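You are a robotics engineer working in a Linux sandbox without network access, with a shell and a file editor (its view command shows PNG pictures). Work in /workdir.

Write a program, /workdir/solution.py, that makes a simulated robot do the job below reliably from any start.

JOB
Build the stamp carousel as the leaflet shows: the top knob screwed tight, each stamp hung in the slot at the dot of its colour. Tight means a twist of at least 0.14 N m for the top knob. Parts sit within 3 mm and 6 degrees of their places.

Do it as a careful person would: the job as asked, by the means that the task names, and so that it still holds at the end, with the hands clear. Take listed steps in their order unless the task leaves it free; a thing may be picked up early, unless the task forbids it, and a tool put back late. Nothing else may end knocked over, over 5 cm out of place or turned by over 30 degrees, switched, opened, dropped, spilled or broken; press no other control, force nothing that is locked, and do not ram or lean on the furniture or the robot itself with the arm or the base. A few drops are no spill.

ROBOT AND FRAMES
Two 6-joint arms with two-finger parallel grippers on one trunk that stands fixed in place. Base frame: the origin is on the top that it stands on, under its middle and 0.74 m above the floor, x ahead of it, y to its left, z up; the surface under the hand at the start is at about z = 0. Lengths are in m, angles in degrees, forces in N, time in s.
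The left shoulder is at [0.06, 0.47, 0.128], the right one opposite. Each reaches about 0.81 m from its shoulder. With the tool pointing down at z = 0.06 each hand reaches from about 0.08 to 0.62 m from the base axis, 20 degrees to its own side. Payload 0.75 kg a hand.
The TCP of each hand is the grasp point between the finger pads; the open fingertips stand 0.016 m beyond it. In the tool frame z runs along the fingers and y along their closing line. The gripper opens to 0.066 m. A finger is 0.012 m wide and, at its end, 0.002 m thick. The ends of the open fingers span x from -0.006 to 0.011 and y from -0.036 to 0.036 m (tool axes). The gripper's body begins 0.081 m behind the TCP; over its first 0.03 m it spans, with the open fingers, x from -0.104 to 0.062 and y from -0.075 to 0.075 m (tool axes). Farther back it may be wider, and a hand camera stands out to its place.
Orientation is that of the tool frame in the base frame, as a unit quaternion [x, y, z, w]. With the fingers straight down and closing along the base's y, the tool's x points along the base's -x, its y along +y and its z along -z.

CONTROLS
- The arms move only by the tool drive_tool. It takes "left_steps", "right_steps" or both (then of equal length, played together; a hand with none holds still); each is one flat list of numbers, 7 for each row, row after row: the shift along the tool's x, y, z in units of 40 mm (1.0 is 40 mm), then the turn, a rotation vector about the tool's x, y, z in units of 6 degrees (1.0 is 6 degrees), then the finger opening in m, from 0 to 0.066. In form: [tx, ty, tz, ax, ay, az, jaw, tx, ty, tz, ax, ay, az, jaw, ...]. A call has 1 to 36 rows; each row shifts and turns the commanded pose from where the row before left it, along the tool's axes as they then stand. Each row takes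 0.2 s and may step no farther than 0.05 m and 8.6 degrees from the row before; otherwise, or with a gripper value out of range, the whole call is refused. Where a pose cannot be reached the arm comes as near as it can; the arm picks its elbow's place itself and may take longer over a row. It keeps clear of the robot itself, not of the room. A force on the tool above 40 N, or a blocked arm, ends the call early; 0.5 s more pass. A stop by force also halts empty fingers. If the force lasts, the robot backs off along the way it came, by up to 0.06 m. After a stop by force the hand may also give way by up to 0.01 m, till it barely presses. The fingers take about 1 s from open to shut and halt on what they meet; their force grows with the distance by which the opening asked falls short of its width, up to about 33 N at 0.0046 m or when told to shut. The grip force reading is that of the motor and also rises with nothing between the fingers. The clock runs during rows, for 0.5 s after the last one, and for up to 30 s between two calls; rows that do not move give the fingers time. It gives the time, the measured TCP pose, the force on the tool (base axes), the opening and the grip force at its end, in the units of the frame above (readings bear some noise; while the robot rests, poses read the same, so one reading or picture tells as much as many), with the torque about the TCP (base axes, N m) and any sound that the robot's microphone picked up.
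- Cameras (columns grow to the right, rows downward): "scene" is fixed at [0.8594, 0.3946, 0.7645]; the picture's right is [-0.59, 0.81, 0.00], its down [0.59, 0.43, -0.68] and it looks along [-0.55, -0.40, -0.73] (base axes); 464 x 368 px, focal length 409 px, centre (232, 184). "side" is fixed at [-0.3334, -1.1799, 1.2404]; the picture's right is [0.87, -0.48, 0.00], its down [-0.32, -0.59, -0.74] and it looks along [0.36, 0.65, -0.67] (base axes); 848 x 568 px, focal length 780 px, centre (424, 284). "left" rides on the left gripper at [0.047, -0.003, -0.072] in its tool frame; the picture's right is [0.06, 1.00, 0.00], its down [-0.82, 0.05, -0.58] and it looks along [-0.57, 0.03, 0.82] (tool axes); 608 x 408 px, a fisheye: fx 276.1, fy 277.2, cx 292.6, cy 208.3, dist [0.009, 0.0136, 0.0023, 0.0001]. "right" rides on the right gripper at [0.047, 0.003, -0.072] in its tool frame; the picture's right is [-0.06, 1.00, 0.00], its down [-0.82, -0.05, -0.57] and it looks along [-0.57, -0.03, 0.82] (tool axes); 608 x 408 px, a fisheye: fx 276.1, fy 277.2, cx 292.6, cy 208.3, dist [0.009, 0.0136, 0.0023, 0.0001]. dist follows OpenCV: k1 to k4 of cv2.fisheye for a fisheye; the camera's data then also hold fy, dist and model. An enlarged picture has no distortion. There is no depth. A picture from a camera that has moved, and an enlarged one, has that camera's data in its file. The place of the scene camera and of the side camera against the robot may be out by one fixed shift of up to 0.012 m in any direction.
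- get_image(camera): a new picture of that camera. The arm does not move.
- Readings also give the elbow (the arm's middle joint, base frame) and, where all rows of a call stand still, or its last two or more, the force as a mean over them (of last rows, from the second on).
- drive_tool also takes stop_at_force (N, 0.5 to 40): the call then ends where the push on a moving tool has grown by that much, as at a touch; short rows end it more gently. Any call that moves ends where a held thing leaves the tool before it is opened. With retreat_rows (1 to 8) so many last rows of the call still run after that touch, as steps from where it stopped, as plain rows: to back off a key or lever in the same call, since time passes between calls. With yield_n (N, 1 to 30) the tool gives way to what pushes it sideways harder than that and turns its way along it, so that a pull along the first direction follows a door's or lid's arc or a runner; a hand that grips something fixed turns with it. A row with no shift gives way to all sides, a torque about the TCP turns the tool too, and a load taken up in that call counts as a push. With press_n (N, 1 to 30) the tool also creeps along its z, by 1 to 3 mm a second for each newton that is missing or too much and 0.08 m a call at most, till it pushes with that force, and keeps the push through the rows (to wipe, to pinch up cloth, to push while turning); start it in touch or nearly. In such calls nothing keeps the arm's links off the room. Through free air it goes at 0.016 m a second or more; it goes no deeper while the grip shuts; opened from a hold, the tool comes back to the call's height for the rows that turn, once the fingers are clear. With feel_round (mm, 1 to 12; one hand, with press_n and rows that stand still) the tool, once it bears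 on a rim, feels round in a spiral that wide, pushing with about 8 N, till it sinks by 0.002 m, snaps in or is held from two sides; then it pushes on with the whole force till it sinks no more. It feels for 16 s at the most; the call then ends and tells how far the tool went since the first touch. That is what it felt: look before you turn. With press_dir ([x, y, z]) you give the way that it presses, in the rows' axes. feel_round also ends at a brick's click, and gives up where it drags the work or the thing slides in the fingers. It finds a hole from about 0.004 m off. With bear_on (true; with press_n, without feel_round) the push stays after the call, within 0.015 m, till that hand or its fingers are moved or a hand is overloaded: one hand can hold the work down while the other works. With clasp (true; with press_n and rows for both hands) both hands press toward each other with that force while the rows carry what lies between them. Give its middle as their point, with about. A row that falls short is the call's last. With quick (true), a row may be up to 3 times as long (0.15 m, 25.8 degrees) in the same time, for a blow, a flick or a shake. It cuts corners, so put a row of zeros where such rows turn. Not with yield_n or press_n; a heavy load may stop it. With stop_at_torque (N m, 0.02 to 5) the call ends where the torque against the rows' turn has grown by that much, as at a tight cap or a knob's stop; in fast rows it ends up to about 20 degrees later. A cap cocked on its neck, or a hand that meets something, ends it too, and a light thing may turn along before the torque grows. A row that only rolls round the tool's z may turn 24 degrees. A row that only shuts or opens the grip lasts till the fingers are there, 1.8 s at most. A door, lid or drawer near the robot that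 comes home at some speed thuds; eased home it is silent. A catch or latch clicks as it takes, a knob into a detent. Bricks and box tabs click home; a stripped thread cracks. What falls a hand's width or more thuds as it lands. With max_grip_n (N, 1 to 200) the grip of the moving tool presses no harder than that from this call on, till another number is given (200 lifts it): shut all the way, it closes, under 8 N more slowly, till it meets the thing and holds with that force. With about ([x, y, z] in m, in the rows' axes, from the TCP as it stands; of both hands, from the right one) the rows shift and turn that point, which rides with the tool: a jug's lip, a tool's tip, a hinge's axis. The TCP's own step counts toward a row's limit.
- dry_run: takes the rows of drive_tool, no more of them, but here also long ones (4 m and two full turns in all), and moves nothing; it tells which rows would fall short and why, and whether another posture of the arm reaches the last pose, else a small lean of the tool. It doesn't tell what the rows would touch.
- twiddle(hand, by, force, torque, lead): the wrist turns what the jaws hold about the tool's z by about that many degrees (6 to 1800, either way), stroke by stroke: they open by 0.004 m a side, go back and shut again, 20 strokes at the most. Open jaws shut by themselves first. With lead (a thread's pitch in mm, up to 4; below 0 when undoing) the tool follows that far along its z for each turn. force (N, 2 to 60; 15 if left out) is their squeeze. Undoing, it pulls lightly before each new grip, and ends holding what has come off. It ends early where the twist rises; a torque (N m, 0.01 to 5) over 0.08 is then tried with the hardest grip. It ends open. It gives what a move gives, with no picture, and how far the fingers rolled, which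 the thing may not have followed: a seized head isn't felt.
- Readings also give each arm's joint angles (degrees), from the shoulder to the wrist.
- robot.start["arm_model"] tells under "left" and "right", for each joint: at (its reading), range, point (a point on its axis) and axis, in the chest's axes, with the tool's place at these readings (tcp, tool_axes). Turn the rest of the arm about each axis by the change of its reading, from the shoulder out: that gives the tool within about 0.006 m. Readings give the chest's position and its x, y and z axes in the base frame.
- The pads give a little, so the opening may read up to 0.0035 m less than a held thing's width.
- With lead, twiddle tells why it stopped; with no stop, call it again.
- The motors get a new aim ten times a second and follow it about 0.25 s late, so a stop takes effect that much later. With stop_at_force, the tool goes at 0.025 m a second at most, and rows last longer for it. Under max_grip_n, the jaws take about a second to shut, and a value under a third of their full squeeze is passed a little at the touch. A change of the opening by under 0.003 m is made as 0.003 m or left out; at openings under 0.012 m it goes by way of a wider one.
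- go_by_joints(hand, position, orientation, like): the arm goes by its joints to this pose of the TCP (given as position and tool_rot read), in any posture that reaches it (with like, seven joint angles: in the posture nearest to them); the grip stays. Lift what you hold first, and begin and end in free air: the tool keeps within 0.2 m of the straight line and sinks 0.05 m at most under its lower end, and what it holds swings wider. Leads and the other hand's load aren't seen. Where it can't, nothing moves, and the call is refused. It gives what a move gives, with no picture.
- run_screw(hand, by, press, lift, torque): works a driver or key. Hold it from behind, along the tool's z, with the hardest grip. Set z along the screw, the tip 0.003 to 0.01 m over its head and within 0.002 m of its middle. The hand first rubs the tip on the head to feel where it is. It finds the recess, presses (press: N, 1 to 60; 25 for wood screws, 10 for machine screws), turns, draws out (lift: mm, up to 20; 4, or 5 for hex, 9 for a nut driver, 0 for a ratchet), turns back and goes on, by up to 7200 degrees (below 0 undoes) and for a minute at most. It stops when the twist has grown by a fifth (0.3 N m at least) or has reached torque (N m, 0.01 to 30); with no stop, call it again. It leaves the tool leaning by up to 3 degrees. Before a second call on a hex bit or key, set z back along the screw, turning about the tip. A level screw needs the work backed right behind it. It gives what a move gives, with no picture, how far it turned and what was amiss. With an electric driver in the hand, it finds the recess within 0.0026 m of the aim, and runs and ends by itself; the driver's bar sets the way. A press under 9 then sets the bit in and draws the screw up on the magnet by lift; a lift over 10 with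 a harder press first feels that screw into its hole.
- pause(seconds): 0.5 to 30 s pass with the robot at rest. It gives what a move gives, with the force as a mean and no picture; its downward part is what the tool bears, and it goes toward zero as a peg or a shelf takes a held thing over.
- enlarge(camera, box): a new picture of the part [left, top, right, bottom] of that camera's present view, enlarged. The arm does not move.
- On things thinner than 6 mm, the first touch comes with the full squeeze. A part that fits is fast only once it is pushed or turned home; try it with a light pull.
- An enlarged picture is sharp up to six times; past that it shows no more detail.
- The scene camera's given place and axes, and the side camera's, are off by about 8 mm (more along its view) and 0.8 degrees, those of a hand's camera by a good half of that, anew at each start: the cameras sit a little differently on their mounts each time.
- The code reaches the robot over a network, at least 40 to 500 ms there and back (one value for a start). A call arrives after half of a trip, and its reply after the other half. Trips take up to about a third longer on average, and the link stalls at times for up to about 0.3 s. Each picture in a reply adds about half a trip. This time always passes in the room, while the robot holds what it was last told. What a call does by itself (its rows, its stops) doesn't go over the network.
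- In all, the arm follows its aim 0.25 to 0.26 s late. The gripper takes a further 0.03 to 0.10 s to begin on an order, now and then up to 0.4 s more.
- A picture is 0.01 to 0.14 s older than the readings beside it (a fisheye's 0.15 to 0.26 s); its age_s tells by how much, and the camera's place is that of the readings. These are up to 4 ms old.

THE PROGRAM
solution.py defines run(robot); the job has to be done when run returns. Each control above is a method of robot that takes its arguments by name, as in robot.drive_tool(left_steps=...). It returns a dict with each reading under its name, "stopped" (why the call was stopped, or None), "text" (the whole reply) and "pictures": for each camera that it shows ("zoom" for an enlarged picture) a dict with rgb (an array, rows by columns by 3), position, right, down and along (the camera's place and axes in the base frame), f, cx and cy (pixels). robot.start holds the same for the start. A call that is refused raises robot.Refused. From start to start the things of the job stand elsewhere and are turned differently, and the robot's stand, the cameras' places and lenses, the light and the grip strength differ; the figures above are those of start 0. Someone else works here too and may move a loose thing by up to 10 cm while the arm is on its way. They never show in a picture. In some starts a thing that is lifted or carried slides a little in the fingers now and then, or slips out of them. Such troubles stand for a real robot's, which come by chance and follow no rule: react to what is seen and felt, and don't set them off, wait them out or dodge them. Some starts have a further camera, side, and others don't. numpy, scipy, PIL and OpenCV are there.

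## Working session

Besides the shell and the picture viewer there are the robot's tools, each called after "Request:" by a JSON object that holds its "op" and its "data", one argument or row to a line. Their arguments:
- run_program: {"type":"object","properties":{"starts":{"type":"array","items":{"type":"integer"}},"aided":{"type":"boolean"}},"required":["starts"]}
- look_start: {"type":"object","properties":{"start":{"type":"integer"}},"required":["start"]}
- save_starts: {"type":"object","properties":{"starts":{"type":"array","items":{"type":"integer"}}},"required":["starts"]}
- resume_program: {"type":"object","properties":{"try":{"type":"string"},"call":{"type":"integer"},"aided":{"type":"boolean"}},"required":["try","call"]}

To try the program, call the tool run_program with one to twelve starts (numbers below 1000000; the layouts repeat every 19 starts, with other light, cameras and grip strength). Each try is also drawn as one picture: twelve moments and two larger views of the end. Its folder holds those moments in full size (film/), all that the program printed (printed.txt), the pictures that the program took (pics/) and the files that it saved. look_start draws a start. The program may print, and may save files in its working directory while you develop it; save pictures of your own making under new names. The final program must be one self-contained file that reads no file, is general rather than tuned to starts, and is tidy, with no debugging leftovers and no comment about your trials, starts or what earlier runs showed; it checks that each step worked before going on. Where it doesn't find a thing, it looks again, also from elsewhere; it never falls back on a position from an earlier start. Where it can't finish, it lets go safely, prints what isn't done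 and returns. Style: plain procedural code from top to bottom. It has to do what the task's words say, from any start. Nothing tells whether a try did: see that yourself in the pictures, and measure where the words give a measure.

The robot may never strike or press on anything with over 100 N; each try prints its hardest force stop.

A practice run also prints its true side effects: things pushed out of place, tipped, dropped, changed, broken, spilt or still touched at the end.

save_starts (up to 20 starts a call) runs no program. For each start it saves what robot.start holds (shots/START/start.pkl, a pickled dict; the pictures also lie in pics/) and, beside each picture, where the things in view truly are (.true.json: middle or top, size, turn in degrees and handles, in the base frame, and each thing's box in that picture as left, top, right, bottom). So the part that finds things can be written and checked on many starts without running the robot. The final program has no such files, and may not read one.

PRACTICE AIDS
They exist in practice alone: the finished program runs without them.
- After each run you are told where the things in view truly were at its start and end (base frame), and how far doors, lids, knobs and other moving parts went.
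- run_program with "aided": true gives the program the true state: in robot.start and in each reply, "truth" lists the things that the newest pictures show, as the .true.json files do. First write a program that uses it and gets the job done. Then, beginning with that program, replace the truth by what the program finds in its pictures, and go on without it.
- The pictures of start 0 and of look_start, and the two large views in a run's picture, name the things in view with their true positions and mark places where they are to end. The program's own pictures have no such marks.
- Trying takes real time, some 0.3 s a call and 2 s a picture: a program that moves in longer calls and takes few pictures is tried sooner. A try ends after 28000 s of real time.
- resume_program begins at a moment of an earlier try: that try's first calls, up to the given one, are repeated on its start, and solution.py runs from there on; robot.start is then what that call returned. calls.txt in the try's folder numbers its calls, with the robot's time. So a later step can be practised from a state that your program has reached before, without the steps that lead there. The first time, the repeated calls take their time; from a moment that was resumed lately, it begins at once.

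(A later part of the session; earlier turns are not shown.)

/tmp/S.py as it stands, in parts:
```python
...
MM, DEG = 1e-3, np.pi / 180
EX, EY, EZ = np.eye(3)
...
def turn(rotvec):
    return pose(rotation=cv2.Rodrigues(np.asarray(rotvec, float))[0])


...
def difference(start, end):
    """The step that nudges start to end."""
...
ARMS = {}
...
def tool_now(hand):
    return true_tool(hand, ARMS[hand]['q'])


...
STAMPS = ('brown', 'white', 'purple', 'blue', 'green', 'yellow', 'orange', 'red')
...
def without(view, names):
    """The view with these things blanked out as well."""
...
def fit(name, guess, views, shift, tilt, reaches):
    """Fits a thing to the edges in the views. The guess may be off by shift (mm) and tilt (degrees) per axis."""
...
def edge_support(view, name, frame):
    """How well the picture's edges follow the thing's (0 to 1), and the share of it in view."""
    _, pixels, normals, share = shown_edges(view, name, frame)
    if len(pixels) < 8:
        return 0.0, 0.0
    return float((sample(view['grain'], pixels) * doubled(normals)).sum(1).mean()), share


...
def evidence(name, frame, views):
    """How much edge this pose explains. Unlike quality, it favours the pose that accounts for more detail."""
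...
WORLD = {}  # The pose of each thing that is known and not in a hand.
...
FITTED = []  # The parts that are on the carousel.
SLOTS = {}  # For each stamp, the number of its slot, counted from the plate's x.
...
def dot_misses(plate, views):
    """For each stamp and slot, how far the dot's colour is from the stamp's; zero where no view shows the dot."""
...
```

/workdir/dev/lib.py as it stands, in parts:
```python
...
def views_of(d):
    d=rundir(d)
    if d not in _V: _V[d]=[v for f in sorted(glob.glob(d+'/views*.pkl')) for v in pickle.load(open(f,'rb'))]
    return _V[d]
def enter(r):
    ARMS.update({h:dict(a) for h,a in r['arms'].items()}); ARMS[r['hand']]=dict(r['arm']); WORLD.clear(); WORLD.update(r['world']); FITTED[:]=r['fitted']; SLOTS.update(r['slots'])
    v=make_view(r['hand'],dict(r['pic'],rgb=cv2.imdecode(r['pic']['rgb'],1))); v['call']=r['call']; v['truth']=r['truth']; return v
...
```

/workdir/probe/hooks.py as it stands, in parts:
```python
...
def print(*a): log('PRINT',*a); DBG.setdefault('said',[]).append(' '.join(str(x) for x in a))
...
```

```bash
cd /workdir && cat probe/hooks.py probe/p4.py probe/p6.py dev/lib.py dev/ed.py t42.py t52.py; cat kin.py
```

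```text
import pickle, time, traceback
DBG=dict(views=[],n=0,truth=None,verbose=True,states={})
_mv=make_view
def make_view(hand,picture):
    v=_mv(hand,picture); a=ARMS[hand]; DBG['view']=v
    DBG['views'].append(dict(hand=hand,pic=dict(picture,rgb=cv2.imencode('.jpg',picture['rgb'],[cv2.IMWRITE_JPEG_QUALITY,96,cv2.IMWRITE_JPEG_SAMPLING_FACTOR,cv2.IMWRITE_JPEG_SAMPLING_FACTOR_444])[1]),arm={k:(x.copy() if hasattr(x,'copy') else x) for k,x in a.items()},arms={h:dict(b) for h,b in ARMS.items()},world=dict(WORLD),fitted=list(FITTED),slots=dict(SLOTS),call=DBG['n'],truth=DBG['truth']))
    return v
class Spy:
    def __init__(s,r): s.r=r; s.start=r.start; s.Refused=r.Refused
    def __getattr__(s,k):
        def f(**kw):
            DBG['n']+=1; out=getattr(s.r,k)(**kw)
            if 'left_position' in out: DBG['last']=out
            if out.get('truth'): DBG['truth']=out['truth']
            if out.get('stopped'): log('STOPPED',k,out['stopped'][:150])
            if 'feel_round' in kw or k in('twiddle','go_by_joints') and DBG.get('job'):
                log(k,'t=%.0f'%out['clock'],[l for l in out['text'].split('\n') if not l.startswith(('left_','right_','chest','clock','stopped')) and 'joints allow' not in l],force(kw.get('hand') or ('left' if 'left_steps' in kw else 'right')))
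            for l in out['text'].split('\n'):
                if 'sound' in l.lower() or 'heard' in l.lower(): log('SOUND',l[:120])
            return out
        return f
LOG=[]
def log(*a): LOG.append('%d '%DBG['n']+' '.join(str(x) for x in a))
def mark(tag):
    import copy; DBG['states'][DBG['n']]=copy.deepcopy((ARMS,WORLD,FITTED,SLOTS)); log('=====',tag,'t=%.0f'%DBG.get('last',{}).get('clock',0))
def dump():
    [pickle.dump(DBG['views'][k:k+100],open('views%d.pkl'%(k//100),'wb')) for k in range(0,len(DBG['views']),100)]; pickle.dump(DBG['states'],open('states.pkl','wb')); open('log.txt','w').write('\n'.join(LOG)+'\n')
def fmt(v,n=1): return '['+' '.join(f'{x:.{n}f}' for x in v)+']'
def d6(d): return fmt(d[:3]/MM)+fmt(d[3:]/DEG)
def tru(word): return [(t['centre'],t['tilt'],t['yaw']) for t in DBG['truth'] or [] if word in t['name']]
def force(h): r=DBG['last']; return fmt(r[h+'_wrist_force'],0)+f" w{r[h+'_gripper_width']*1e3:.1f} g{r[h+'_finger_force']:.0f}"
def wrap(fname,after=None,before=None):
    orig=globals()[fname]
    def f(*a,**k):
        pre=before(*a,**k) if before else None
        out=orig(*a,**k)
        if after: after(out,pre,*a,**k)
        return out
    globals()[fname]=f
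wrap('slide',lambda out,pre,robot,h,goal,*a,**k: log('  slide',h[0],fmt(goal[:3,3]/MM,0),'short',d6(out),force(h)))
wrap('measure_load',lambda out,pre,robot,h: log('  load',ARMS[h]['load'],d6(np.r_[ARMS[h]['held'][:3,3]-pre[:3,3],difference(pre,ARMS[h]['held'])[3:]]),out,'sup %.2f'%edge_support(dict(DBG['view'],camera=ARMS[h]['mount']),ARMS[h]['load'],ARMS[h]['held'])[0]),lambda robot,h: ARMS[h]['held'])
wrap('edge_support',lambda out,*a,**k: DBG.update(sup=out[0]))
wrap('refine',lambda out,pre,name,guess,views,reach: len(views)==1 and DBG.get('job') and log('  refine',name,'q %.2f'%out[0],fmt((middle(name,out[1])-middle(name,guess))/MM) if kind(name) in SECTIONS else '',fmt(np.cross(guess[:3,2],out[1][:3,2])/DEG)))
wrap('locate_carousel',lambda out,pre,*a: log('  carousel',None if out is None else fmt((out[:3,3]-pre[:3,3])/MM)+' tilt'+fmt(out[:2,2]/DEG)+' yaw %.1f'%(difference(pre,out)[5]/DEG),'sup %.2f'%DBG['sup']),lambda *a: WORLD[base_part()])
wrap('find_rod',lambda out,pre,*a: log('  rod',fmt(out/MM),'moved',fmt((out-pre[:3,3]-EZ*ROD_TIP)/MM),'sup %.2f'%DBG['sup']),lambda *a: WORLD['foot'])
wrap('next_carry',lambda out,pre,name: log(' carry',name,out[0][:2],'lean %.0f'%(out[0][2]/DEG),'from',fmt(middle(name,WORLD[name])/MM,0),fmt(WORLD[name][:3,2],2),'rest',None if out[2] is None else fmt(middle(name,out[2])/MM,0)+fmt(out[2][:3,2],2)))
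wrap('survey',lambda out,*a: (DBG.update(job=True),log('survey missing',[n for n in SEARCH_ORDER if n not in WORLD],[int(v) for v in SLOTS.values()])))
def restore(blob,n):
    import base64
    a,w,f,s=pickle.loads(base64.b64decode(blob)); ARMS.update(a); [b.setdefault('support',1) for b in a.values()]; WORLD.update(w); FITTED.extend(f); SLOTS.update(s); DBG.update(n=n,job=True)
wrap('set_jaw',lambda out,pre,robot,h,o,**k: log('  jaw %.0f'%(o/MM),force(h)))
wrap('roll',lambda out,pre,robot,h,angle,*a,**k: log('  roll %.0f'%(angle/DEG),'q6 %.0f'%(ARMS[h]['q'][5]/DEG),'tz %.2f'%out[h+'_torque'][2],force(h)))
wrap('find_knob',lambda out,pre,*a: log('  knob',fmt(WORLD['knob'][:3,3]/MM),'sup %.2f'%DBG['sup'],tru('knob'),tru('foot')))
def finish(e=None):
    if e is not None: log(repr(e) if isinstance(e,Trouble) else traceback.format_exc()[-900:]); _print(repr(e))
    dump(); _print(' | '.join(DBG.get('said',[]))[:600])
_print=print
def print(*a): log('PRINT',*a); DBG.setdefault('said',[]).append(' '.join(str(x) for x in a))
wrap('carry_out',lambda *a: None,lambda robot,name: mark(name))
wrap('note_part',lambda out,pre,name,views: log('  noted',name,name in FITTED,DBG.get('miss'),'sup %.2f'%DBG['sup']))
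wrap('seen_on_carousel',lambda out,pre,name,views: DBG.update(miss=None if out is None else fmt((apply(out,EZ*HEAD_UNDERSIDE*(name in STAMPS))-apply(place_of(name),EZ*HEAD_UNDERSIDE*(name in STAMPS)))@place_of(name)[:3,:3]/MM)))
wrap('review',lambda out,pre,*a: log('  review',out,'missing',[n for n in SEARCH_ORDER if n not in WORLD]))
ATTEMPTS=4
_run=run
def run(robot):
    try: _run(Spy(robot)); finish()
    except Exception as e: finish(e)
def run(robot):
    robot=Spy(robot)
    try:
        restore(*RESUME)
        for h in SIDE: take_readings(robot.start,h)
        for hand in [h for h in SIDE if ARMS[h]['load']=='knob']:
            catch_rod(robot,hand,tool_now(hand),pose(apply(WORLD['foot'],EZ*ROD_TIP)))
            WORLD['knob']=frame_of('knob'); ARMS[hand].update(load=None,way_out=[])
            tighten(robot,hand); FITTED.append('knob'); back_off(robot,hand); check_carousel(robot,hand)
        for name in STACK+STAMPS:
            if name not in FITTED and not carry_out(robot,name): break
        free_hands(robot); finish()
    except Exception as e: finish(e)
import sys,pickle,glob,time,importlib,types
import numpy as np, cv2
sys.path.insert(0,'/workdir')
from mont import mont
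np.set_printoptions(precision=2,suppress=True,linewidth=200)
src=''.join(open(f).read() for f in sorted(glob.glob('/workdir/src/*.py')))
open('/tmp/S.py','w').write(src); sys.path.insert(0,'/tmp')
import S
from S import *
def load(d):
    L=pickle.load(open(d+'/log.pkl','rb')); ARMS.clear(); views=[]; fingers={}; truth={}
    for l in L:
        h=l['hand']
        if h not in ARMS: ARMS[h]=dict(errors=np.zeros(12),given_mount=l['given'],mount=l['given'],load=None)
        ARMS[h].update(q=l['q'],width=l['w']); v=make_view(h,l['pic']); v['truth']=l['truth']
        for t in l['truth'] or []: truth[t['name']+(str(t['centre']) if t['name']=='round stamp' else '')]=t
        if l['kind']=='fingers': fingers[h]=v
        else: views.append(v)
    return views,fingers,list(truth.values())
def draw(view,items,scale=1,mask=False,gain=1.3):
    im=np.clip(view['rgb']*gain,0,255).astype(np.uint8)
    if mask: im[view['clear']<.5,0]=110
    im=cv2.resize(im,None,fx=scale,fy=scale,interpolation=cv2.INTER_CUBIC)
    for name,frame in items:
        for u in shown_edges(view,name,frame)[1]:
            cv2.circle(im,tuple(int(round(v*16)) for v in (u+.5)*scale-.5),10,(255,0,255),-1,cv2.LINE_AA,4)
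    return im
def loadcal(d):
    V,F,T=load(d); C=pickle.load(open(d+'/cal.pkl','rb'))
    for h in SIDE: ARMS[h]['errors'],ARMS[h]['mount']=C[h]
    for v in V: place_camera(v)
    return V,T
def kindof(t): return {'round stamp':'stamp','carousel parts board':'parts board','stamp board':'stamp board'}.get(t['name'],t['name'].split()[-1])
def trueframe(t):
    k=kindof(t); R=Rotation.from_euler('xz',[t['tilt'],t['yaw']],degrees=True).as_matrix()
    if k in BOARDS or k=='leaflet': return pose((*t['centre'][:2],0))@turn(EZ*(t['yaw']+90)*DEG)
    return pose(t['centre'],R)@pose(-EZ*t['size'][2]/2)
def crop(view,name,frame,half=30,scale=4,plain=False):
    u=np.clip(project(view,middle(name,frame)[None])[0].astype(int),half,np.array(view['rgb'].shape[1::-1])-half)
    return draw(view,[] if plain else [(name,frame)],scale)[(u[1]-half)*scale:(u[1]+half)*scale,(u[0]-half)*scale:(u[0]+half)*scale]
def rundir(d): return [x for x in sorted(glob.glob('/workdir/runs/*')) if d in x][-1]
_V={}
def views_of(d):
    d=rundir(d)
    if d not in _V: _V[d]=[v for f in sorted(glob.glob(d+'/views*.pkl')) for v in pickle.load(open(f,'rb'))]
    return _V[d]
def enter(r):
    ARMS.update({h:dict(a) for h,a in r['arms'].items()}); ARMS[r['hand']]=dict(r['arm']); WORLD.clear(); WORLD.update(r['world']); FITTED[:]=r['fitted']; SLOTS.update(r['slots'])
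    v=make_view(r['hand'],dict(r['pic'],rgb=cv2.imdecode(r['pic']['rgb'],1))); v['call']=r['call']; v['truth']=r['truth']; return v
def state(d,call): return enter([v for v in views_of(d) if v['call']<=call][-1])
def sub(f,a,b):
    f='/workdir/src/'+f; s=open(f).read(); assert s.count(a)==1,(f,a,s.count(a)); open(f,'w').write(s.replace(a,b))
def cut(f,a,b,new):
    f='/workdir/src/'+f; s=open(f).read(); i=s.index(a); j=s.index(b,i+1) if b else len(s); open(f,'w').write(s[:i]+new+s[j:])
"""t42.py run call[:name] ... : draws views with the load or the named things"""
from dev.lib import *
ims=[]
for a in sys.argv[2:]:
    k,*names=a.split(':'); v=state(sys.argv[1],int(k)); h=v['hand']
    items=[(n,frame_of('foot' if n=='tip' else n)) for n in names or [ARMS[h]['load']] if n and n not in('-','all')]
    if names==['all']: items=list(WORLD.items())
    print(v['call'],h,ARMS[h]['load'],[round(edge_support(v,*i)[0],2) for i in items])
    ims.append(draw(v,items))
H=500 if len(ims)<3 else 380
cv2.imwrite('/tmp/a.png',np.hstack([cv2.resize(i,(i.shape[1]*H//i.shape[0],H)) for i in ims])[...,::-1])
from dev.lib import *
for c in (346,351,360,369,372,402,405,439,442,464):
    v=state('032_start37',c); a=ARMS['right']; v=dict(v,camera=a['mount'])
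    f=fit('head',a['held'],[v],(2,0.7,2),0.3,(3,2,1.2,0.7,0.5))
    print(c,(apply(f,EZ*.05)-apply(a['held'],EZ*.05))/MM,'%.2f %.2f'%edge_support(v,'head',f))
"""kin.py layouts seed [v]: runs the job on a fake robot with stubbed vision"""
import os; os.environ['OMP_NUM_THREADS']='1'; os.environ['OPENBLAS_NUM_THREADS']='1'
from dev.lib import *
import S,traceback
V=len(sys.argv)>3
class Fake:
    class Refused(Exception): pass
    def __init__(s): s.t=0; s.n=0
    def reply(s,h,q,stopped=None):
        a=ARMS[h]; T=links(h,q)[2]; s.n+=1
        w=a['jaw'] if a['jaw'] else 2*GRIPS[a['part']][1]-.0025
        return {'stopped':stopped,h+'_position':T[:3,3],h+'_tool_rot':Rotation.from_matrix(T[:3,:3]).as_quat(),h+'_joint angles':np.insert(q/DEG,2,0),h+'_gripper_width':w,h+'_torque':[0,0,.3],h+'_wrist_force':[0,0,0]}
    def drive_tool(s,left_steps=None,right_steps=None,**o):
        h='left' if left_steps else 'right'; rows=np.reshape(left_steps or right_steps,(-1,7)); assert len(rows)<=36; s.t+=.2*len(rows)+.7
        for r in rows:
            assert np.linalg.norm(r[:3])*.04<=.05 and (np.linalg.norm(r[3:6])*6<=8.6 or not r[:5].any() and abs(r[5])<=4),r
            s.aim[h]=s.aim[h]@nudge(np.eye(4),np.r_[r[:3]*.04,r[3:6]*6*DEG])
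        stop=None
        if 'stop_at_torque' in o:
            WORLD['knob'][2,3]-=.001
            if WORLD['knob'][2,3]<.1555: stop='torque'
        return s.land(h,stop)
    def land(s,h,stop=None):
        o=ideal_joints(h,s.aim[h]); q=o+sag(h,o)-ARMS[h]['bias']; q=np.clip(s.q[h],q-FRICTION_LAG,q+FRICTION_LAG)+rng.normal(size=6)*.05*DEG; s.q[h]=q
        return s.reply(h,q,stop)
    def go_by_joints(s,hand,position,orientation,like): s.aim[hand]=pose(position,Rotation.from_quat(orientation).as_matrix()); return s.land(hand)
said=[]; S.ATTEMPTS=2
def wrap(n,f):
    o=getattr(S,n)
    def g(*a,**k): r=o(*a,**k); f(r,*a); return r
    setattr(S,n,g)
def jig(f,t,r): return nudge(f,np.r_[rng.normal(size=3)*t*MM,rng.normal(size=3)*r*DEG])
S.look=lambda robot,hand: dict(hand=hand,camera=tool_now(hand)); S.look_closely=lambda robot,hand,*a: dict(hand=hand,camera=tool_now(hand))
S.without=lambda v,n: v; S.fit=lambda name,g,*a: jig(g,.15,.1); S.edge_support=lambda *a:(.9,1); S.quality=lambda *a:.9; S.evidence=lambda *a:1
S.fit_plate=lambda g,v: g; S.refine=lambda n,g,*a:(.9,jig(g,.15,0)); S.seen_on_carousel=lambda n,v: place_of(n)@turn(EZ*rng.uniform(0,7)*(n=='plate')); S.review=lambda v,n: n in WORLD
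S.print=lambda *a: said.append('!'+' '.join(map(str,a)).replace('Trying again: ',''))
def carry(r,name):
    (h,part,lean),tool,rest=r
    said.append(f"{name}:{h[0]}{lean/DEG:.0f}"+'N'*(part=='neck')+('' if rest is None else '>%s%d,%d'%('U' if rest[2,2]>.5 else 'L',rest[0,3]*100,rest[1,3]*100)))
wrap('next_carry',carry)
def grabbed(r,robot,name,grip,tool): a=ARMS[grip[0]]; a['held']=nudge(a['held'],np.r_[rng.normal(size=3)*[.7,0,.7]*MM,0,rng.normal()*.3*DEG,0])
wrap('grasp',grabbed)
def tight(r,*a): WORLD['plate']=WORLD['plate']@turn(-EZ*rng.uniform(0,40)*DEG)
wrap('tighten',tight)
def why(robot,hand,goal):
    p=route(hand,goal)
    if p is None:
        q=joints_for(hand,goal); sp=carried_spheres(hand)
        said.append('!goal %s q%s %s start %s'%((goal[:3,3]/MM).round(),None if q is None else (q/DEG).round(),None if q is None else {n:round(float(g)/MM,1) for n in ['']+list(WORLD) for g in [room(hand,q,sp,[n] if n else [])] if g<.009 and (not n or g<room(hand,q,sp,[]))},(ARMS[hand]['q']/DEG).round()))
        pickle.dump((ARMS,WORLD,FITTED,SLOTS,hand,goal),open('/tmp/fail.pkl','wb'))
    run_path(robot,hand,p,True)
S.travel=why
wrap('enter_slot',lambda slot,robot,h,slots: V and said.append('@%.0f'%(np.arctan2(*place_of(slot)[1::-1,0])/DEG)))
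W=pickle.load(open('worlds.pkl','rb'))
def setup(k,seed):
    global rng
    rng=np.random.default_rng([k,seed]); WORLD.clear(); WORLD.update({n:f.copy() for n,f in W[k].items()}); FITTED.clear(); said.clear(); SLOTS.update({n:(-j+3)%8 for j,n in enumerate(STAMPS)})
    r=Fake(); r.aim={}; r.q={}
    for h in SIDE:
        ARMS[h]=dict(errors=rng.normal(size=12)*ARM_SPREAD[:12]*.8,bias=np.zeros(6),jaw=OPEN,load=None,way_out=[],busy=False,width=OPEN,mount=np.eye(4))
        q=joints_for(h,lookout(h,.27,.43,.31,-20,0)); ARMS[h]['q']=r.q[h]=q; synchronise(r,h)
    return r
if __name__=='__main__':
  for k in (sorted(W) if sys.argv[1]=='all' else sorted(W)[int(sys.argv[1][1])::2] if sys.argv[1][0]=='h' else map(int,sys.argv[1].split(','))):
    for seed in map(int,sys.argv[2].split(',')):
        r=setup(k,seed); t0=time.time(); S.raise_hands=S.survey=lambda robot: None
        try: S.run(r)
        except Exception: said.append('!'+traceback.format_exc()[-500:])
        out=[s for s in said if V or s[0]=='!' or '>' in s]; out=[s for i,s in enumerate(out) if V or s not in out[:i]]
        print(k,seed,'t=%d calls=%d cpu=%d'%(r.t,r.n,time.time()-t0),WORLD['foot'][:2,3]*100,' '.join(out)[:900],flush=True)
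```

```bash
cd /workdir && ls runs | tail -8; ls runs/032_start37; grep -n "===== brown" -A75 runs/032_start37/log.txt | cut -c1-190
```

```text
030_start27
031_start27
032_start36
032_start37
032_start38
032_start44
032_start50
032_start53
calls.txt
film
film.png
log.txt
pics
printed.txt
solution.py
states.pkl
views0.pkl
views1.pkl
views2.pkl
views3.pkl
263:334 ===== brown t=679
264-334  carry brown ('right', 'stamp') lean 0 from [393 -143 40] [-0.00 0.00 1.00] rest None
265-336   refine brown q 0.86 [-0.1 0.8 -0.6] [0.1 0.0 0.0]
266-337   slide r [395 -140 97] short [-0.8 -1.1 -2.0][0.0 0.2 -0.1] [1 -0 4] w39.9 g0
267-338   refine brown q 0.65 [0.3 -0.0 -0.3] [-0.1 0.0 -0.0]
268-339   slide r [395 -140 81] short [-0.3 -0.8 -1.9][-0.1 0.2 -0.1] [0 0 4] w39.9 g0
269-340   slide r [395 -140 73] short [1.0 -1.2 -0.2][-0.2 -0.2 -0.3] [1 1 3] w39.9 g0
270-341   slide r [395 -140 73] short [-0.2 0.0 -0.2][-0.0 0.1 0.0] [1 2 4] w39.9 g0
271-342   jaw 0 [-1 -0 2] w22.1 g27
272-343   slide r [396 -140 98] short [0.6 1.0 4.6][0.6 -0.5 0.4] [1 0 -5] w22.1 g26
273-344   load brown [-0.1 -0.3 -0.7][-0.7 -0.1 -0.0] True sup 0.80
274-346   load brown [-0.0 -0.0 -0.0][0.0 -0.0 0.0] True sup 0.83
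275-347   carousel [-0.1 -0.3 -0.6] tilt[-0.1 0.1] yaw 0.0 sup 0.67
276-348   slide r [221 -124 126] short [0.3 1.9 0.4][0.1 -0.1 0.0] [-3 -6 -2] w22.1 g28
277-349   slide r [223 -101 125] short [0.1 1.8 -0.0][0.0 0.0 -0.4] [-3 -7 -2] w22.1 g27
278-351   load brown [0.0 0.0 -0.2][-0.0 -0.0 -0.0] True sup 0.54
279-352   carousel [1.6 0.6 0.4] tilt[-0.0 0.1] yaw -3.3 sup 0.73
280-353   slide r [311 -99 126] short [0.9 -1.2 1.6][-0.0 -0.2 -0.3] [5 7 -1] w22.1 g27
281-355   load brown [-0.1 0.0 0.2][0.0 0.0 0.0] True sup 0.81
282-356   carousel [-0.6 0.6 -0.6] tilt[0.0 -0.0] yaw 1.7 sup 0.69
283-357   slide r [242 -123 125] short [-0.3 1.2 0.9][0.1 0.0 0.1] [-3 -8 -1] w22.1 g27
284-358   slide r [239 -99 125] short [-0.1 1.0 -0.4][0.2 -0.1 0.1] [-4 -8 -2] w22.1 g27
285-360   load brown [0.1 -0.0 -0.2][0.0 -0.0 -0.0] True sup 0.56
286-361   carousel [0.7 -0.7 0.6] tilt[0.1 0.2] yaw -1.8 sup 0.69
287-362   slide r [323 -77 125] short [0.4 0.3 -0.7][-0.0 0.1 -0.1] [-6 -8 -2] w22.1 g27
288-364   load brown [-0.1 -0.0 0.2][0.1 -0.0 0.0] True sup 0.84
289-365   carousel [-0.8 0.8 -0.6] tilt[-0.1 -0.1] yaw 0.5 sup 0.78
290-366   slide r [196 -116 125] short [1.1 0.6 -0.1][0.3 -0.1 -0.1] [-3 -7 -3] w22.1 g27
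291-367   slide r [206 -94 125] short [1.2 0.2 -0.7][0.1 -0.0 -0.2] [-3 -8 -1] w22.1 g27
292-369   load brown [0.0 -0.0 -0.1][-0.0 -0.0 -0.0] True sup 0.49
293-370   carousel [0.5 -1.2 0.3] tilt[0.2 0.4] yaw -3.1 sup 0.71
294-371   slide r [251 -93 123] short [-0.4 0.5 -0.5][0.0 -0.2 -0.1] [-2 -5 -1] w22.1 g28
295-372   load brown [-22.8 -0.5 -4.3][-0.9 -24.6 -1.0] True sup 0.58
296-373   carousel [0.3 0.1 0.3] tilt[0.1 0.3] yaw 0.5 sup 0.72
297-374   slide r [249 -90 115] short [-4.4 2.3 -2.8][-0.4 0.1 0.7] [-3 -10 -1] w22.1 g26
298-375   jaw 40 [-1 -4 -1] w40.1 g0
299-376   slide r [242 -71 173] short [-0.3 0.4 -0.3][-0.2 -0.1 -0.1] [-4 -11 -4] w40.1 g0
300-377   carousel [-0.4 0.2 0.9] tilt[0.0 0.3] yaw 1.1 sup 0.84
301-378   noted brown False [15.6 1.1 -0.1] sup 0.77
302-378 PRINT The brown is not in its place yet.
303-393   carousel [-0.7 0.6 0.1] tilt[0.0 -0.1] yaw 0.1 sup 0.77
304-393   noted brown False [17.4 1.1 -0.1] sup 0.82
305-393   review True missing []
306-395   refine brown q 0.42 [0.9 0.7 -0.1] [1.5 -1.2 -0.0]
307-396   slide r [263 -109 142] short [1.1 -0.1 -1.0][0.0 -0.3 -0.2] [0 0 4] w39.9 g0
308-397   refine brown q 0.60 [-1.8 3.2 -0.5] [6.2 4.3 0.3]
309-398   slide r [265 -110 125] short [0.9 0.1 0.4][0.2 -0.0 -0.0] [5 8 1] w39.9 g0
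310-399   slide r [265 -109 117] short [-0.4 0.4 -0.8][0.1 0.1 0.4] [0 1 4] w39.9 g0
311-400   jaw 0 [0 1 3] w22.1 g27
312-401   slide r [265 -109 124] short [0.4 1.7 1.6][0.3 -0.2 -0.1] [-0 1 -6] w22.1 g27
313-402   load brown [-0.3 0.0 0.2][-0.6 -0.4 -0.0] True sup 0.69
314-403   carousel [0.1 -0.8 0.0] tilt[-0.1 0.1] yaw -0.1 sup 0.81
315-404   slide r [256 -92 124] short [0.6 1.8 -0.5][0.1 -0.2 -0.1] [-4 -8 -2] w22.1 g27
316-405   load brown [0.0 -0.0 -0.1][0.0 -0.0 0.0] True sup 0.50
317-406   carousel [0.1 -0.0 0.4] tilt[0.1 0.4] yaw -0.6 sup 0.84
318-407   slide r [255 -92 118] short [-2.3 1.7 -2.8][-0.2 0.3 -0.1] [2 -2 7] w22.1 g27
319-408   jaw 40 [1 -5 2] w39.5 g0
320-409   slide r [264 -98 181] short [3.2 -0.2 1.8][0.3 -0.3 -0.1] [0 1 -5] w40.1 g0
321-410   carousel [-0.5 0.1 0.6] tilt[0.1 0.2] yaw -0.1 sup 0.84
322-411   noted brown False [2.8 1.6 -0.6] sup 0.93
323-411 PRINT The brown is not in its place yet.
324-428   carousel [0.4 0.9 -0.9] tilt[0.0 0.1] yaw 0.0 sup 0.66
325-428   noted brown False [3.9 1.0 -0.3] sup 0.78
326-428   review True missing []
327-430   refine brown q 0.65 [0.3 0.6 -1.4] [-0.3 -0.2 -0.0]
328-431   slide r [257 -95 140] short [1.0 -0.6 -0.1][-0.2 -0.1 -0.0] [0 -1 4] w39.9 g0
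329-432   refine brown q 0.59 [0.1 0.0 0.3] [-0.0 0.1 0.0]
330-433   slide r [257 -95 125] short [0.4 -0.3 -0.4][-0.2 0.0 -0.0] [0 2 4] w39.9 g0
331-434   slide r [257 -95 117] short [-0.6 0.4 2.4][0.4 0.0 0.1] [-1 -1 1] w39.9 g0
332-435   slide r [257 -95 117] short [-0.4 0.6 1.5][0.3 0.1 0.1] [5 9 -1] w39.9 g0
333-436   slide r [257 -95 117] short [0.2 1.3 0.2][0.4 -0.1 0.2] [0 0 -5] w39.9 g0
334-437   jaw 0 [2 4 0] w22.1 g27
335-438   slide r [257 -96 123] short [0.9 1.5 0.6][0.2 -0.2 -0.0] [1 1 -6] w22.1 g27
336-439   load brown [0.2 0.0 0.0][0.0 0.2 -0.0] True sup 0.57
337-440   carousel [0.1 -0.5 0.1] tilt[0.2 0.0] yaw 0.2 sup 0.78
338-441   slide r [254 -93 124] short [1.0 1.6 -1.2][0.2 -0.1 0.1] [-5 -8 -2] w22.1 g27
```

```bash
cd /workdir && sed -n 339,420p runs/032_start37/log.txt | cut -c1-150 | grep -v "refine\|slide" ; grep -h "noted\|PRINT\|=====" runs/032_start{36,38,44,50,53}/log.txt | grep -v "column\|bearing\|collar\|dish" | cut -c1-110 | head -90
```

```text
442   load brown [-0.0 -0.0 0.1][0.0 0.0 0.0] True sup 0.53
443   carousel [-0.2 -0.2 0.2] tilt[0.2 0.0] yaw -0.3 sup 0.80
445   jaw 40 [-1 -2 2] w39.9 g0
447   carousel [0.1 -0.3 0.7] tilt[0.1 0.2] yaw -0.1 sup 0.82
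448   noted brown True [-0.2 0.2 -0.7] sup 0.89
448 ===== white t=890
448  carry white ('right', 'stamp') lean 0 from [313 -201 40] [-0.00 0.00 1.00] rest None
455   jaw 0 [0 1 2] w22.1 g27
457   load white [-0.3 0.3 -0.0][1.4 0.2 -0.0] True sup 0.77
459   load white [0.0 0.1 -0.2][-0.1 -0.1 -0.0] True sup 0.83
460   carousel [0.3 1.3 -0.9] tilt[0.0 -0.1] yaw 0.0 sup 0.74
464   load white [-21.9 -0.0 -5.6][0.0 -23.7 -0.0] True sup 0.64
465   carousel [0.6 -2.1 0.3] tilt[0.0 0.6] yaw -1.7 sup 0.70
467   load white [-0.6 0.1 -0.6][-0.0 -3.4 -0.1] True sup 0.78
468   carousel [-0.2 0.2 0.6] tilt[0.1 0.4] yaw -44.6 sup 0.79
470   jaw 40 [10 -5 12] w40.9 g2
472   carousel [-1.2 0.4 1.4] tilt[0.1 0.1] yaw 39.2 sup 0.87
473   noted white False None sup 0.20
473 PRINT The white is not in its place yet.
488   carousel [-0.5 0.2 0.0] tilt[0.0 -0.0] yaw 0.2 sup 0.84
488   noted white False None sup -0.14
488   review True missing []
488  carry white ('right', 'neck') lean 107 from [41 -346 13] [0.99 0.10 -0.07] rest [425 -485 14][-0.00 -1.00 -0.07]
496   jaw 0 [1 1 10] w8.0 g27
498   load white [-1.6 -0.2 0.6][0.0 2.3 -0.4] True sup 0.87
500   load white [-0.0 -0.1 0.0][-0.0 0.0 0.1] True sup 0.83
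503   jaw 21 [-4 -1 -1] w20.8 g0
504  carry white ('right', 'stamp') lean 55 from [427 -485 14] [-0.00 -1.00 -0.07] rest [305 -500 32][0.00 0.00 1.00]
508 PRINT Trying again: the white is not where it was
525   carousel [0.3 0.1 -0.6] tilt[0.1 0.0] yaw 0.0 sup 0.85
525   noted white False None sup 0.08
525   review True missing []
525  carry white ('right', 'stamp') lean 55 from [428 -485 13] [-0.01 -1.00 -0.07] rest [305 -500 32][0.00 0.00 1.00]
529 PRINT Trying again: the white is not where it was
546   carousel [-0.1 -0.1 0.1] tilt[0.1 -0.0] yaw 0.1 sup 0.87
546   noted white False None sup -0.03
546   review True missing []
546  carry white ('right', 'stamp') lean 55 from [428 -485 13] [-0.01 -1.00 -0.07] rest [305 -500 32][0.00 0.00 1.00]
550 PRINT Trying again: the white is not where it was
550 ===== purple t=1159
550  carry purple ('right', 'stamp') lean 0 from [378 -257 40] [-0.00 0.00 1.00] rest None
557   jaw 0 [-0 -0 4] w22.3 g27
559   load purple [0.1 0.9 -1.0][-1.4 0.2 0.0] True sup 0.82
561   load purple [0.0 -0.0 -0.2][0.1 -0.1 0.0] True sup 0.84
562   carousel [0.4 0.1 -0.8] tilt[-0.2 -0.1] yaw -0.1 sup 0.72
122 ===== plate t=253
167   noted plate True [-0.1 -0.2 -0.7] sup 0.76
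258 ===== knob t=470
302 PRINT Trying again: the knob is not where it was
318   noted knob False [-0.0 -0.2 4.5] sup 0.44
377 ===== brown t=733
395 PRINT Trying again: the brown stamp cannot be hung in this grip
395 PRINT Trying again: there is no free way for the right hand
395 PRINT Trying again: there is no free way for the right hand
395 PRINT Trying again: there is no free way for the right hand
395 ===== white t=769
395 PRINT Trying again: there is no free way for the right hand
395 PRINT Trying again: there is no free way for the right hand
395 PRINT Trying again: there is no free way for the right hand
395 PRINT Trying again: there is no free way for the right hand
395 ===== purple t=769
395 PRINT Trying again: there is no free way for the right hand
395 PRINT Trying again: there is no free way for the right hand
395 PRINT Trying again: there is no free way for the right hand
395 PRINT Trying again: there is no free way for the right hand
395 ===== blue t=769
395 PRINT Trying again: there is no free way for the right hand
395 PRINT Trying again: there is no free way for the right hand
395 PRINT Trying again: there is no free way for the right hand
395 PRINT Trying again: there is no free way for the right hand
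395 ===== green t=769
395 PRINT Trying again: there is no free way for the right hand
395 PRINT Trying again: there is no free way for the right hand
395 PRINT Trying again: there is no free way for the right hand
395 PRINT Trying again: there is no free way for the right hand
395 ===== yellow t=769
395 PRINT Trying again: there is no free way for the right hand
395 PRINT Trying again: there is no free way for the right hand
395 PRINT Trying again: there is no free way for the right hand
395 PRINT Trying again: there is no free way for the right hand
395 ===== orange t=769
395 PRINT Trying again: there is no free way for the right hand
395 PRINT Trying again: there is no free way for the right hand
395 PRINT Trying again: there is no free way for the right hand
395 PRINT Trying again: there is no free way for the right hand
395 ===== red t=769
395 PRINT Trying again: there is no free way for the right hand
395 PRINT Trying again: there is no free way for the right hand
395 PRINT Trying again: there is no free way for the right hand
395 PRINT Trying again: there is no free way for the right hand
395 PRINT Stopped: there is no free way for the right hand
395 PRINT Not fitted: brown, white, purple, blue, green, yellow, orange, red
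118 ===== plate t=251
122 PRINT Trying again: the plate is not where it was
137   noted plate False None sup 0.06
169   noted plate True [-0.8 0.1 0.6] sup 0.76
233 ===== knob t=476
331 PRINT Trying again: the carousel is not where it was
347 ===== brown t=732
365 PRINT Trying again: the brown stamp cannot be hung in this grip
365 PRINT Trying again: there is no free way for the right hand
365 PRINT Trying again: there is no free way for the right hand
365 PRINT Trying again: there is no free way for the right hand
365 ===== white t=768
365 PRINT Trying again: there is no free way for the right hand
365 PRINT Trying again: there is no free way for the right hand
365 PRINT Trying again: there is no free way for the right hand
365 PRINT Trying again: there is no free way for the right hand
365 ===== purple t=768
365 PRINT Trying again: there is no free way for the right hand
365 PRINT Trying again: there is no free way for the right hand
365 PRINT Trying again: there is no free way for the right hand
365 PRINT Trying again: there is no free way for the right hand
365 ===== blue t=768
365 PRINT Trying again: there is no free way for the right hand
365 PRINT Trying again: there is no free way for the right hand
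365 PRINT Trying again: there is no free way for the right hand
365 PRINT Trying again: there is no free way for the right hand
365 ===== green t=768
365 PRINT Trying again: there is no free way for the right hand
365 PRINT Trying again: there is no free way for the right hand
365 PRINT Trying again: there is no free way for the right hand
365 PRINT Trying again: there is no free way for the right hand
365 ===== yellow t=768
365 PRINT Trying again: there is no free way for the right hand
365 PRINT Trying again: there is no free way for the right hand
365 PRINT Trying again: there is no free way for the right hand
365 PRINT Trying again: there is no free way for the right hand
365 ===== orange t=768
365 PRINT Trying again: there is no free way for the right hand
365 PRINT Trying again: there is no free way for the right hand
365 PRINT Trying again: there is no free way for the right hand
365 PRINT Trying again: there is no free way for the right hand
365 ===== red t=768
365 PRINT Trying again: there is no free way for the right hand
```

```bash
cd /workdir && sed -n '/^504 /,/^508 PRINT/p' runs/032_start37/log.txt | cut -c1-160; python t42.py 032_start37 506:white 508:white 498
```

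```text
504   slide r [426 -467 84] short [0.9 -0.6 2.9][-0.0 -0.7 -0.0] [1 -0 -5] w20.8 g0
504  carry white ('right', 'stamp') lean 55 from [427 -485 14] [-0.00 -1.00 -0.07] rest [305 -500 32][0.00 0.00 1.00]
506   refine white q 0.71 [1.1 0.5 0.1] [0.2 0.0 -0.3]
507   slide r [433 -526 41] short [-1.5 1.1 -0.6][-0.0 -0.1 0.1] [1 -1 4] w39.9 g0
508   refine white q 0.25 [0.5 0.5 -0.0] [-0.0 0.0 -0.1]
508 PRINT Trying again: the white is not where it was
506 right None [0.19]
508 right None [0.53]
498 right white [0.25]
```

View /tmp/a.png

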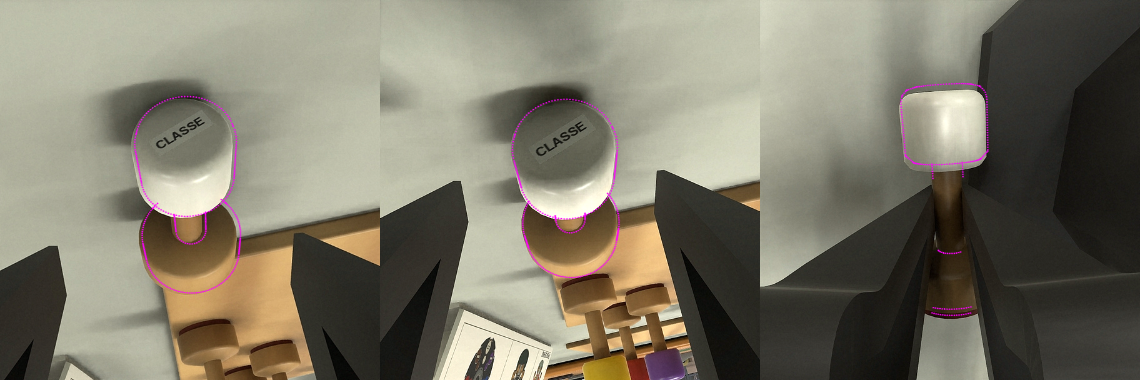

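```bash
cd /workdir && cat > t53.py <<'E'
from dev.lib import *
import S
# dot evidence for every fisheye view taken with the plate fitted
for run in ('032_start37','032_start44','032_start38'):
    for r in views_of(run):
        if 'knob' in r['fitted'] and r['pic'].get('model')=='fisheye':
            v=enter(r); h=v['hand']
            if np.linalg.norm((tool_now(h)-WORLD['foot'])[:2,3])>.13 or tool_now(h)[2,3]>.24: continue
            load=[a['load'] for a in ARMS.values() if a['load']]
            vs=[without(v,FITTED[3:]+load)]; g=WORLD['plate']
            fits=[fit('plate', g @ turn(EZ * a * DEG), vs, (8, 8, 2), (1.5, 1.5, 10), (8, 5, 3, 2, 1.2, 0.7)) for a in (0,-11,11,22)]
            p=max(fits,key=lambda f:evidence('plate',f,vs)); m=dot_misses(p,vs)
            c=np.array([sum(m[k,(SLOTS[n]+s)%8] for k,n in enumerate(STAMPS)) for s in range(8)])
            print(run[-2:],r['call'],load,'yaw %.0f'%(difference(g,p)[5]/DEG),'dots',m.any(0).sum(),c.round(0),'sup %.2f %.2f'%edge_support(vs[0],'plate',p))
E
python t53.py | awk 'NR<=48' | cut -c1-130
```

```text
37 334 [] yaw 13 dots 5 [19. 18. 20. 21. 21. 21.  5. 17.] sup 0.91 0.68
37 347 ['brown'] yaw 0 dots 2 [ 2.  7.  9.  8. 10.  9.  9. 10.] sup 0.67 0.24
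37 352 ['brown'] yaw -3 dots 0 [0. 0. 0. 0. 0. 0. 0. 0.] sup 0.72 0.24
37 356 ['brown'] yaw 2 dots 2 [ 2.  8.  7. 10. 10.  9. 11.  8.] sup 0.69 0.24
37 361 ['brown'] yaw -2 dots 0 [0. 0. 0. 0. 0. 0. 0. 0.] sup 0.69 0.26
37 365 ['brown'] yaw 0 dots 2 [ 1.  7.  8.  7. 10.  8.  7.  7.] sup 0.77 0.22
37 370 ['brown'] yaw -3 dots 0 [0. 0. 0. 0. 0. 0. 0. 0.] sup 0.71 0.26
37 373 ['brown'] yaw 1 dots 0 [0. 0. 0. 0. 0. 0. 0. 0.] sup 0.71 0.27
37 377 [] yaw 1 dots 2 [ 4.  9. 10.  9.  9.  9.  8.  6.] sup 0.84 0.33
37 403 ['brown'] yaw -0 dots 3 [ 1. 11. 11. 11. 11. 11. 13. 12.] sup 0.81 0.47
37 406 ['brown'] yaw -1 dots 4 [ 3. 14. 16. 15. 15. 15. 16. 15.] sup 0.84 0.46
37 410 [] yaw -0 dots 6 [ 5. 22. 23. 25. 24. 24. 25. 21.] sup 0.84 0.63
37 440 ['brown'] yaw 0 dots 4 [ 5. 12. 15. 17. 16. 16. 17. 14.] sup 0.78 0.40
37 443 ['brown'] yaw -0 dots 4 [ 5. 12. 15. 17. 16. 16. 17. 14.] sup 0.80 0.39
37 447 [] yaw -0 dots 5 [ 4. 17. 19. 21. 20. 20. 20. 16.] sup 0.82 0.54
37 460 ['white'] yaw 0 dots 2 [1. 6. 5. 9. 8. 7. 9. 6.] sup 0.74 0.23
37 465 ['white'] yaw -2 dots 0 [0. 0. 0. 0. 0. 0. 0. 0.] sup 0.70 0.26
37 468 ['white'] yaw 0 dots 1 [4. 2. 3. 2. 3. 3. 2. 2.] sup 0.79 0.15
37 472 [] yaw -6 dots 3 [12.  4. 10. 11. 10. 10. 11. 12.] sup 0.87 0.33
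37 562 ['purple'] yaw -0 dots 2 [2. 6. 9. 8. 8. 8. 8. 8.] sup 0.71 0.24
37 567 ['purple'] yaw -3 dots 0 [0. 0. 0. 0. 0. 0. 0. 0.] sup 0.68 0.26
37 570 ['purple'] yaw -0 dots 0 [0. 0. 0. 0. 0. 0. 0. 0.] sup 0.70 0.25
37 574 [] yaw 0 dots 2 [3. 6. 6. 6. 6. 6. 7. 7.] sup 0.73 0.40
37 588 ['blue'] yaw 0 dots 2 [ 2. 10.  8.  8.  8.  8.  8.  7.] sup 0.78 0.21
37 593 ['blue'] yaw -4 dots 0 [0. 0. 0. 0. 0. 0. 0. 0.] sup 0.61 0.25
37 596 ['blue'] yaw 2 dots 1 [4. 5. 5. 5. 4. 5. 6. 5.] sup 0.78 0.14
37 600 [] yaw 1 dots 2 [4. 8. 8. 8. 8. 8. 9. 9.] sup 0.91 0.30
37 659 ['green'] yaw -0 dots 2 [3. 7. 7. 7. 7. 8. 7. 7.] sup 0.79 0.19
37 664 ['green'] yaw -3 dots 0 [0. 0. 0. 0. 0. 0. 0. 0.] sup 0.73 0.22
37 667 ['green'] yaw 0 dots 0 [0. 0. 0. 0. 0. 0. 0. 0.] sup 0.74 0.24
37 671 [] yaw 0 dots 2 [2. 9. 8. 8. 8. 9. 9. 8.] sup 0.72 0.40
37 684 ['yellow'] yaw 0 dots 2 [ 1.  7.  9.  8. 10.  9.  9. 10.] sup 0.78 0.21
37 689 ['yellow'] yaw -2 dots 0 [0. 0. 0. 0. 0. 0. 0. 0.] sup 0.70 0.23
37 692 ['yellow'] yaw 0 dots 0 [0. 0. 0. 0. 0. 0. 0. 0.] sup 0.66 0.24
37 696 [] yaw 1 dots 1 [3. 3. 5. 4. 6. 5. 5. 6.] sup 0.76 0.26
37 722 ['yellow'] yaw 0 dots 2 [3. 7. 7. 9. 9. 9. 9. 7.] sup 0.80 0.31
37 725 ['yellow'] yaw -1 dots 3 [ 4. 12. 11. 13. 13. 13. 15. 11.] sup 0.84 0.35
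37 729 [] yaw -0 dots 4 [ 5. 14. 14. 17. 19. 18. 19. 16.] sup 0.83 0.46
37 742 ['orange'] yaw -0 dots 2 [ 1.  8.  7. 10.  9.  9. 11.  7.] sup 0.75 0.18
37 747 ['orange'] yaw -3 dots 0 [0. 0. 0. 0. 0. 0. 0. 0.] sup 0.66 0.19
37 750 ['orange'] yaw -1 dots 0 [0. 0. 0. 0. 0. 0. 0. 0.] sup 0.72 0.23
37 754 [] yaw 2 dots 1 [2. 4. 3. 6. 6. 5. 6. 4.] sup 0.80 0.31
37 780 ['orange'] yaw -0 dots 4 [ 2. 14. 15. 17. 16. 15. 15. 12.] sup 0.77 0.37
37 783 ['orange'] yaw -1 dots 3 [ 1. 10. 12. 11. 11. 11. 10.  8.] sup 0.82 0.35
37 787 [] yaw -8 dots 2 [4. 4. 6. 8. 8. 8. 7. 5.] sup 0.79 0.35
37 817 ['red'] yaw 0 dots 3 [ 4. 11. 14. 13. 13. 14. 13. 12.] sup 0.79 0.21
37 821 ['red'] yaw 0 dots 1 [2. 4. 4. 4. 4. 5. 4. 4.] sup 0.65 0.21
37 824 ['red'] yaw -0 dots 0 [0. 0. 0. 0. 0. 0. 0. 0.] sup 0.74 0.21
```

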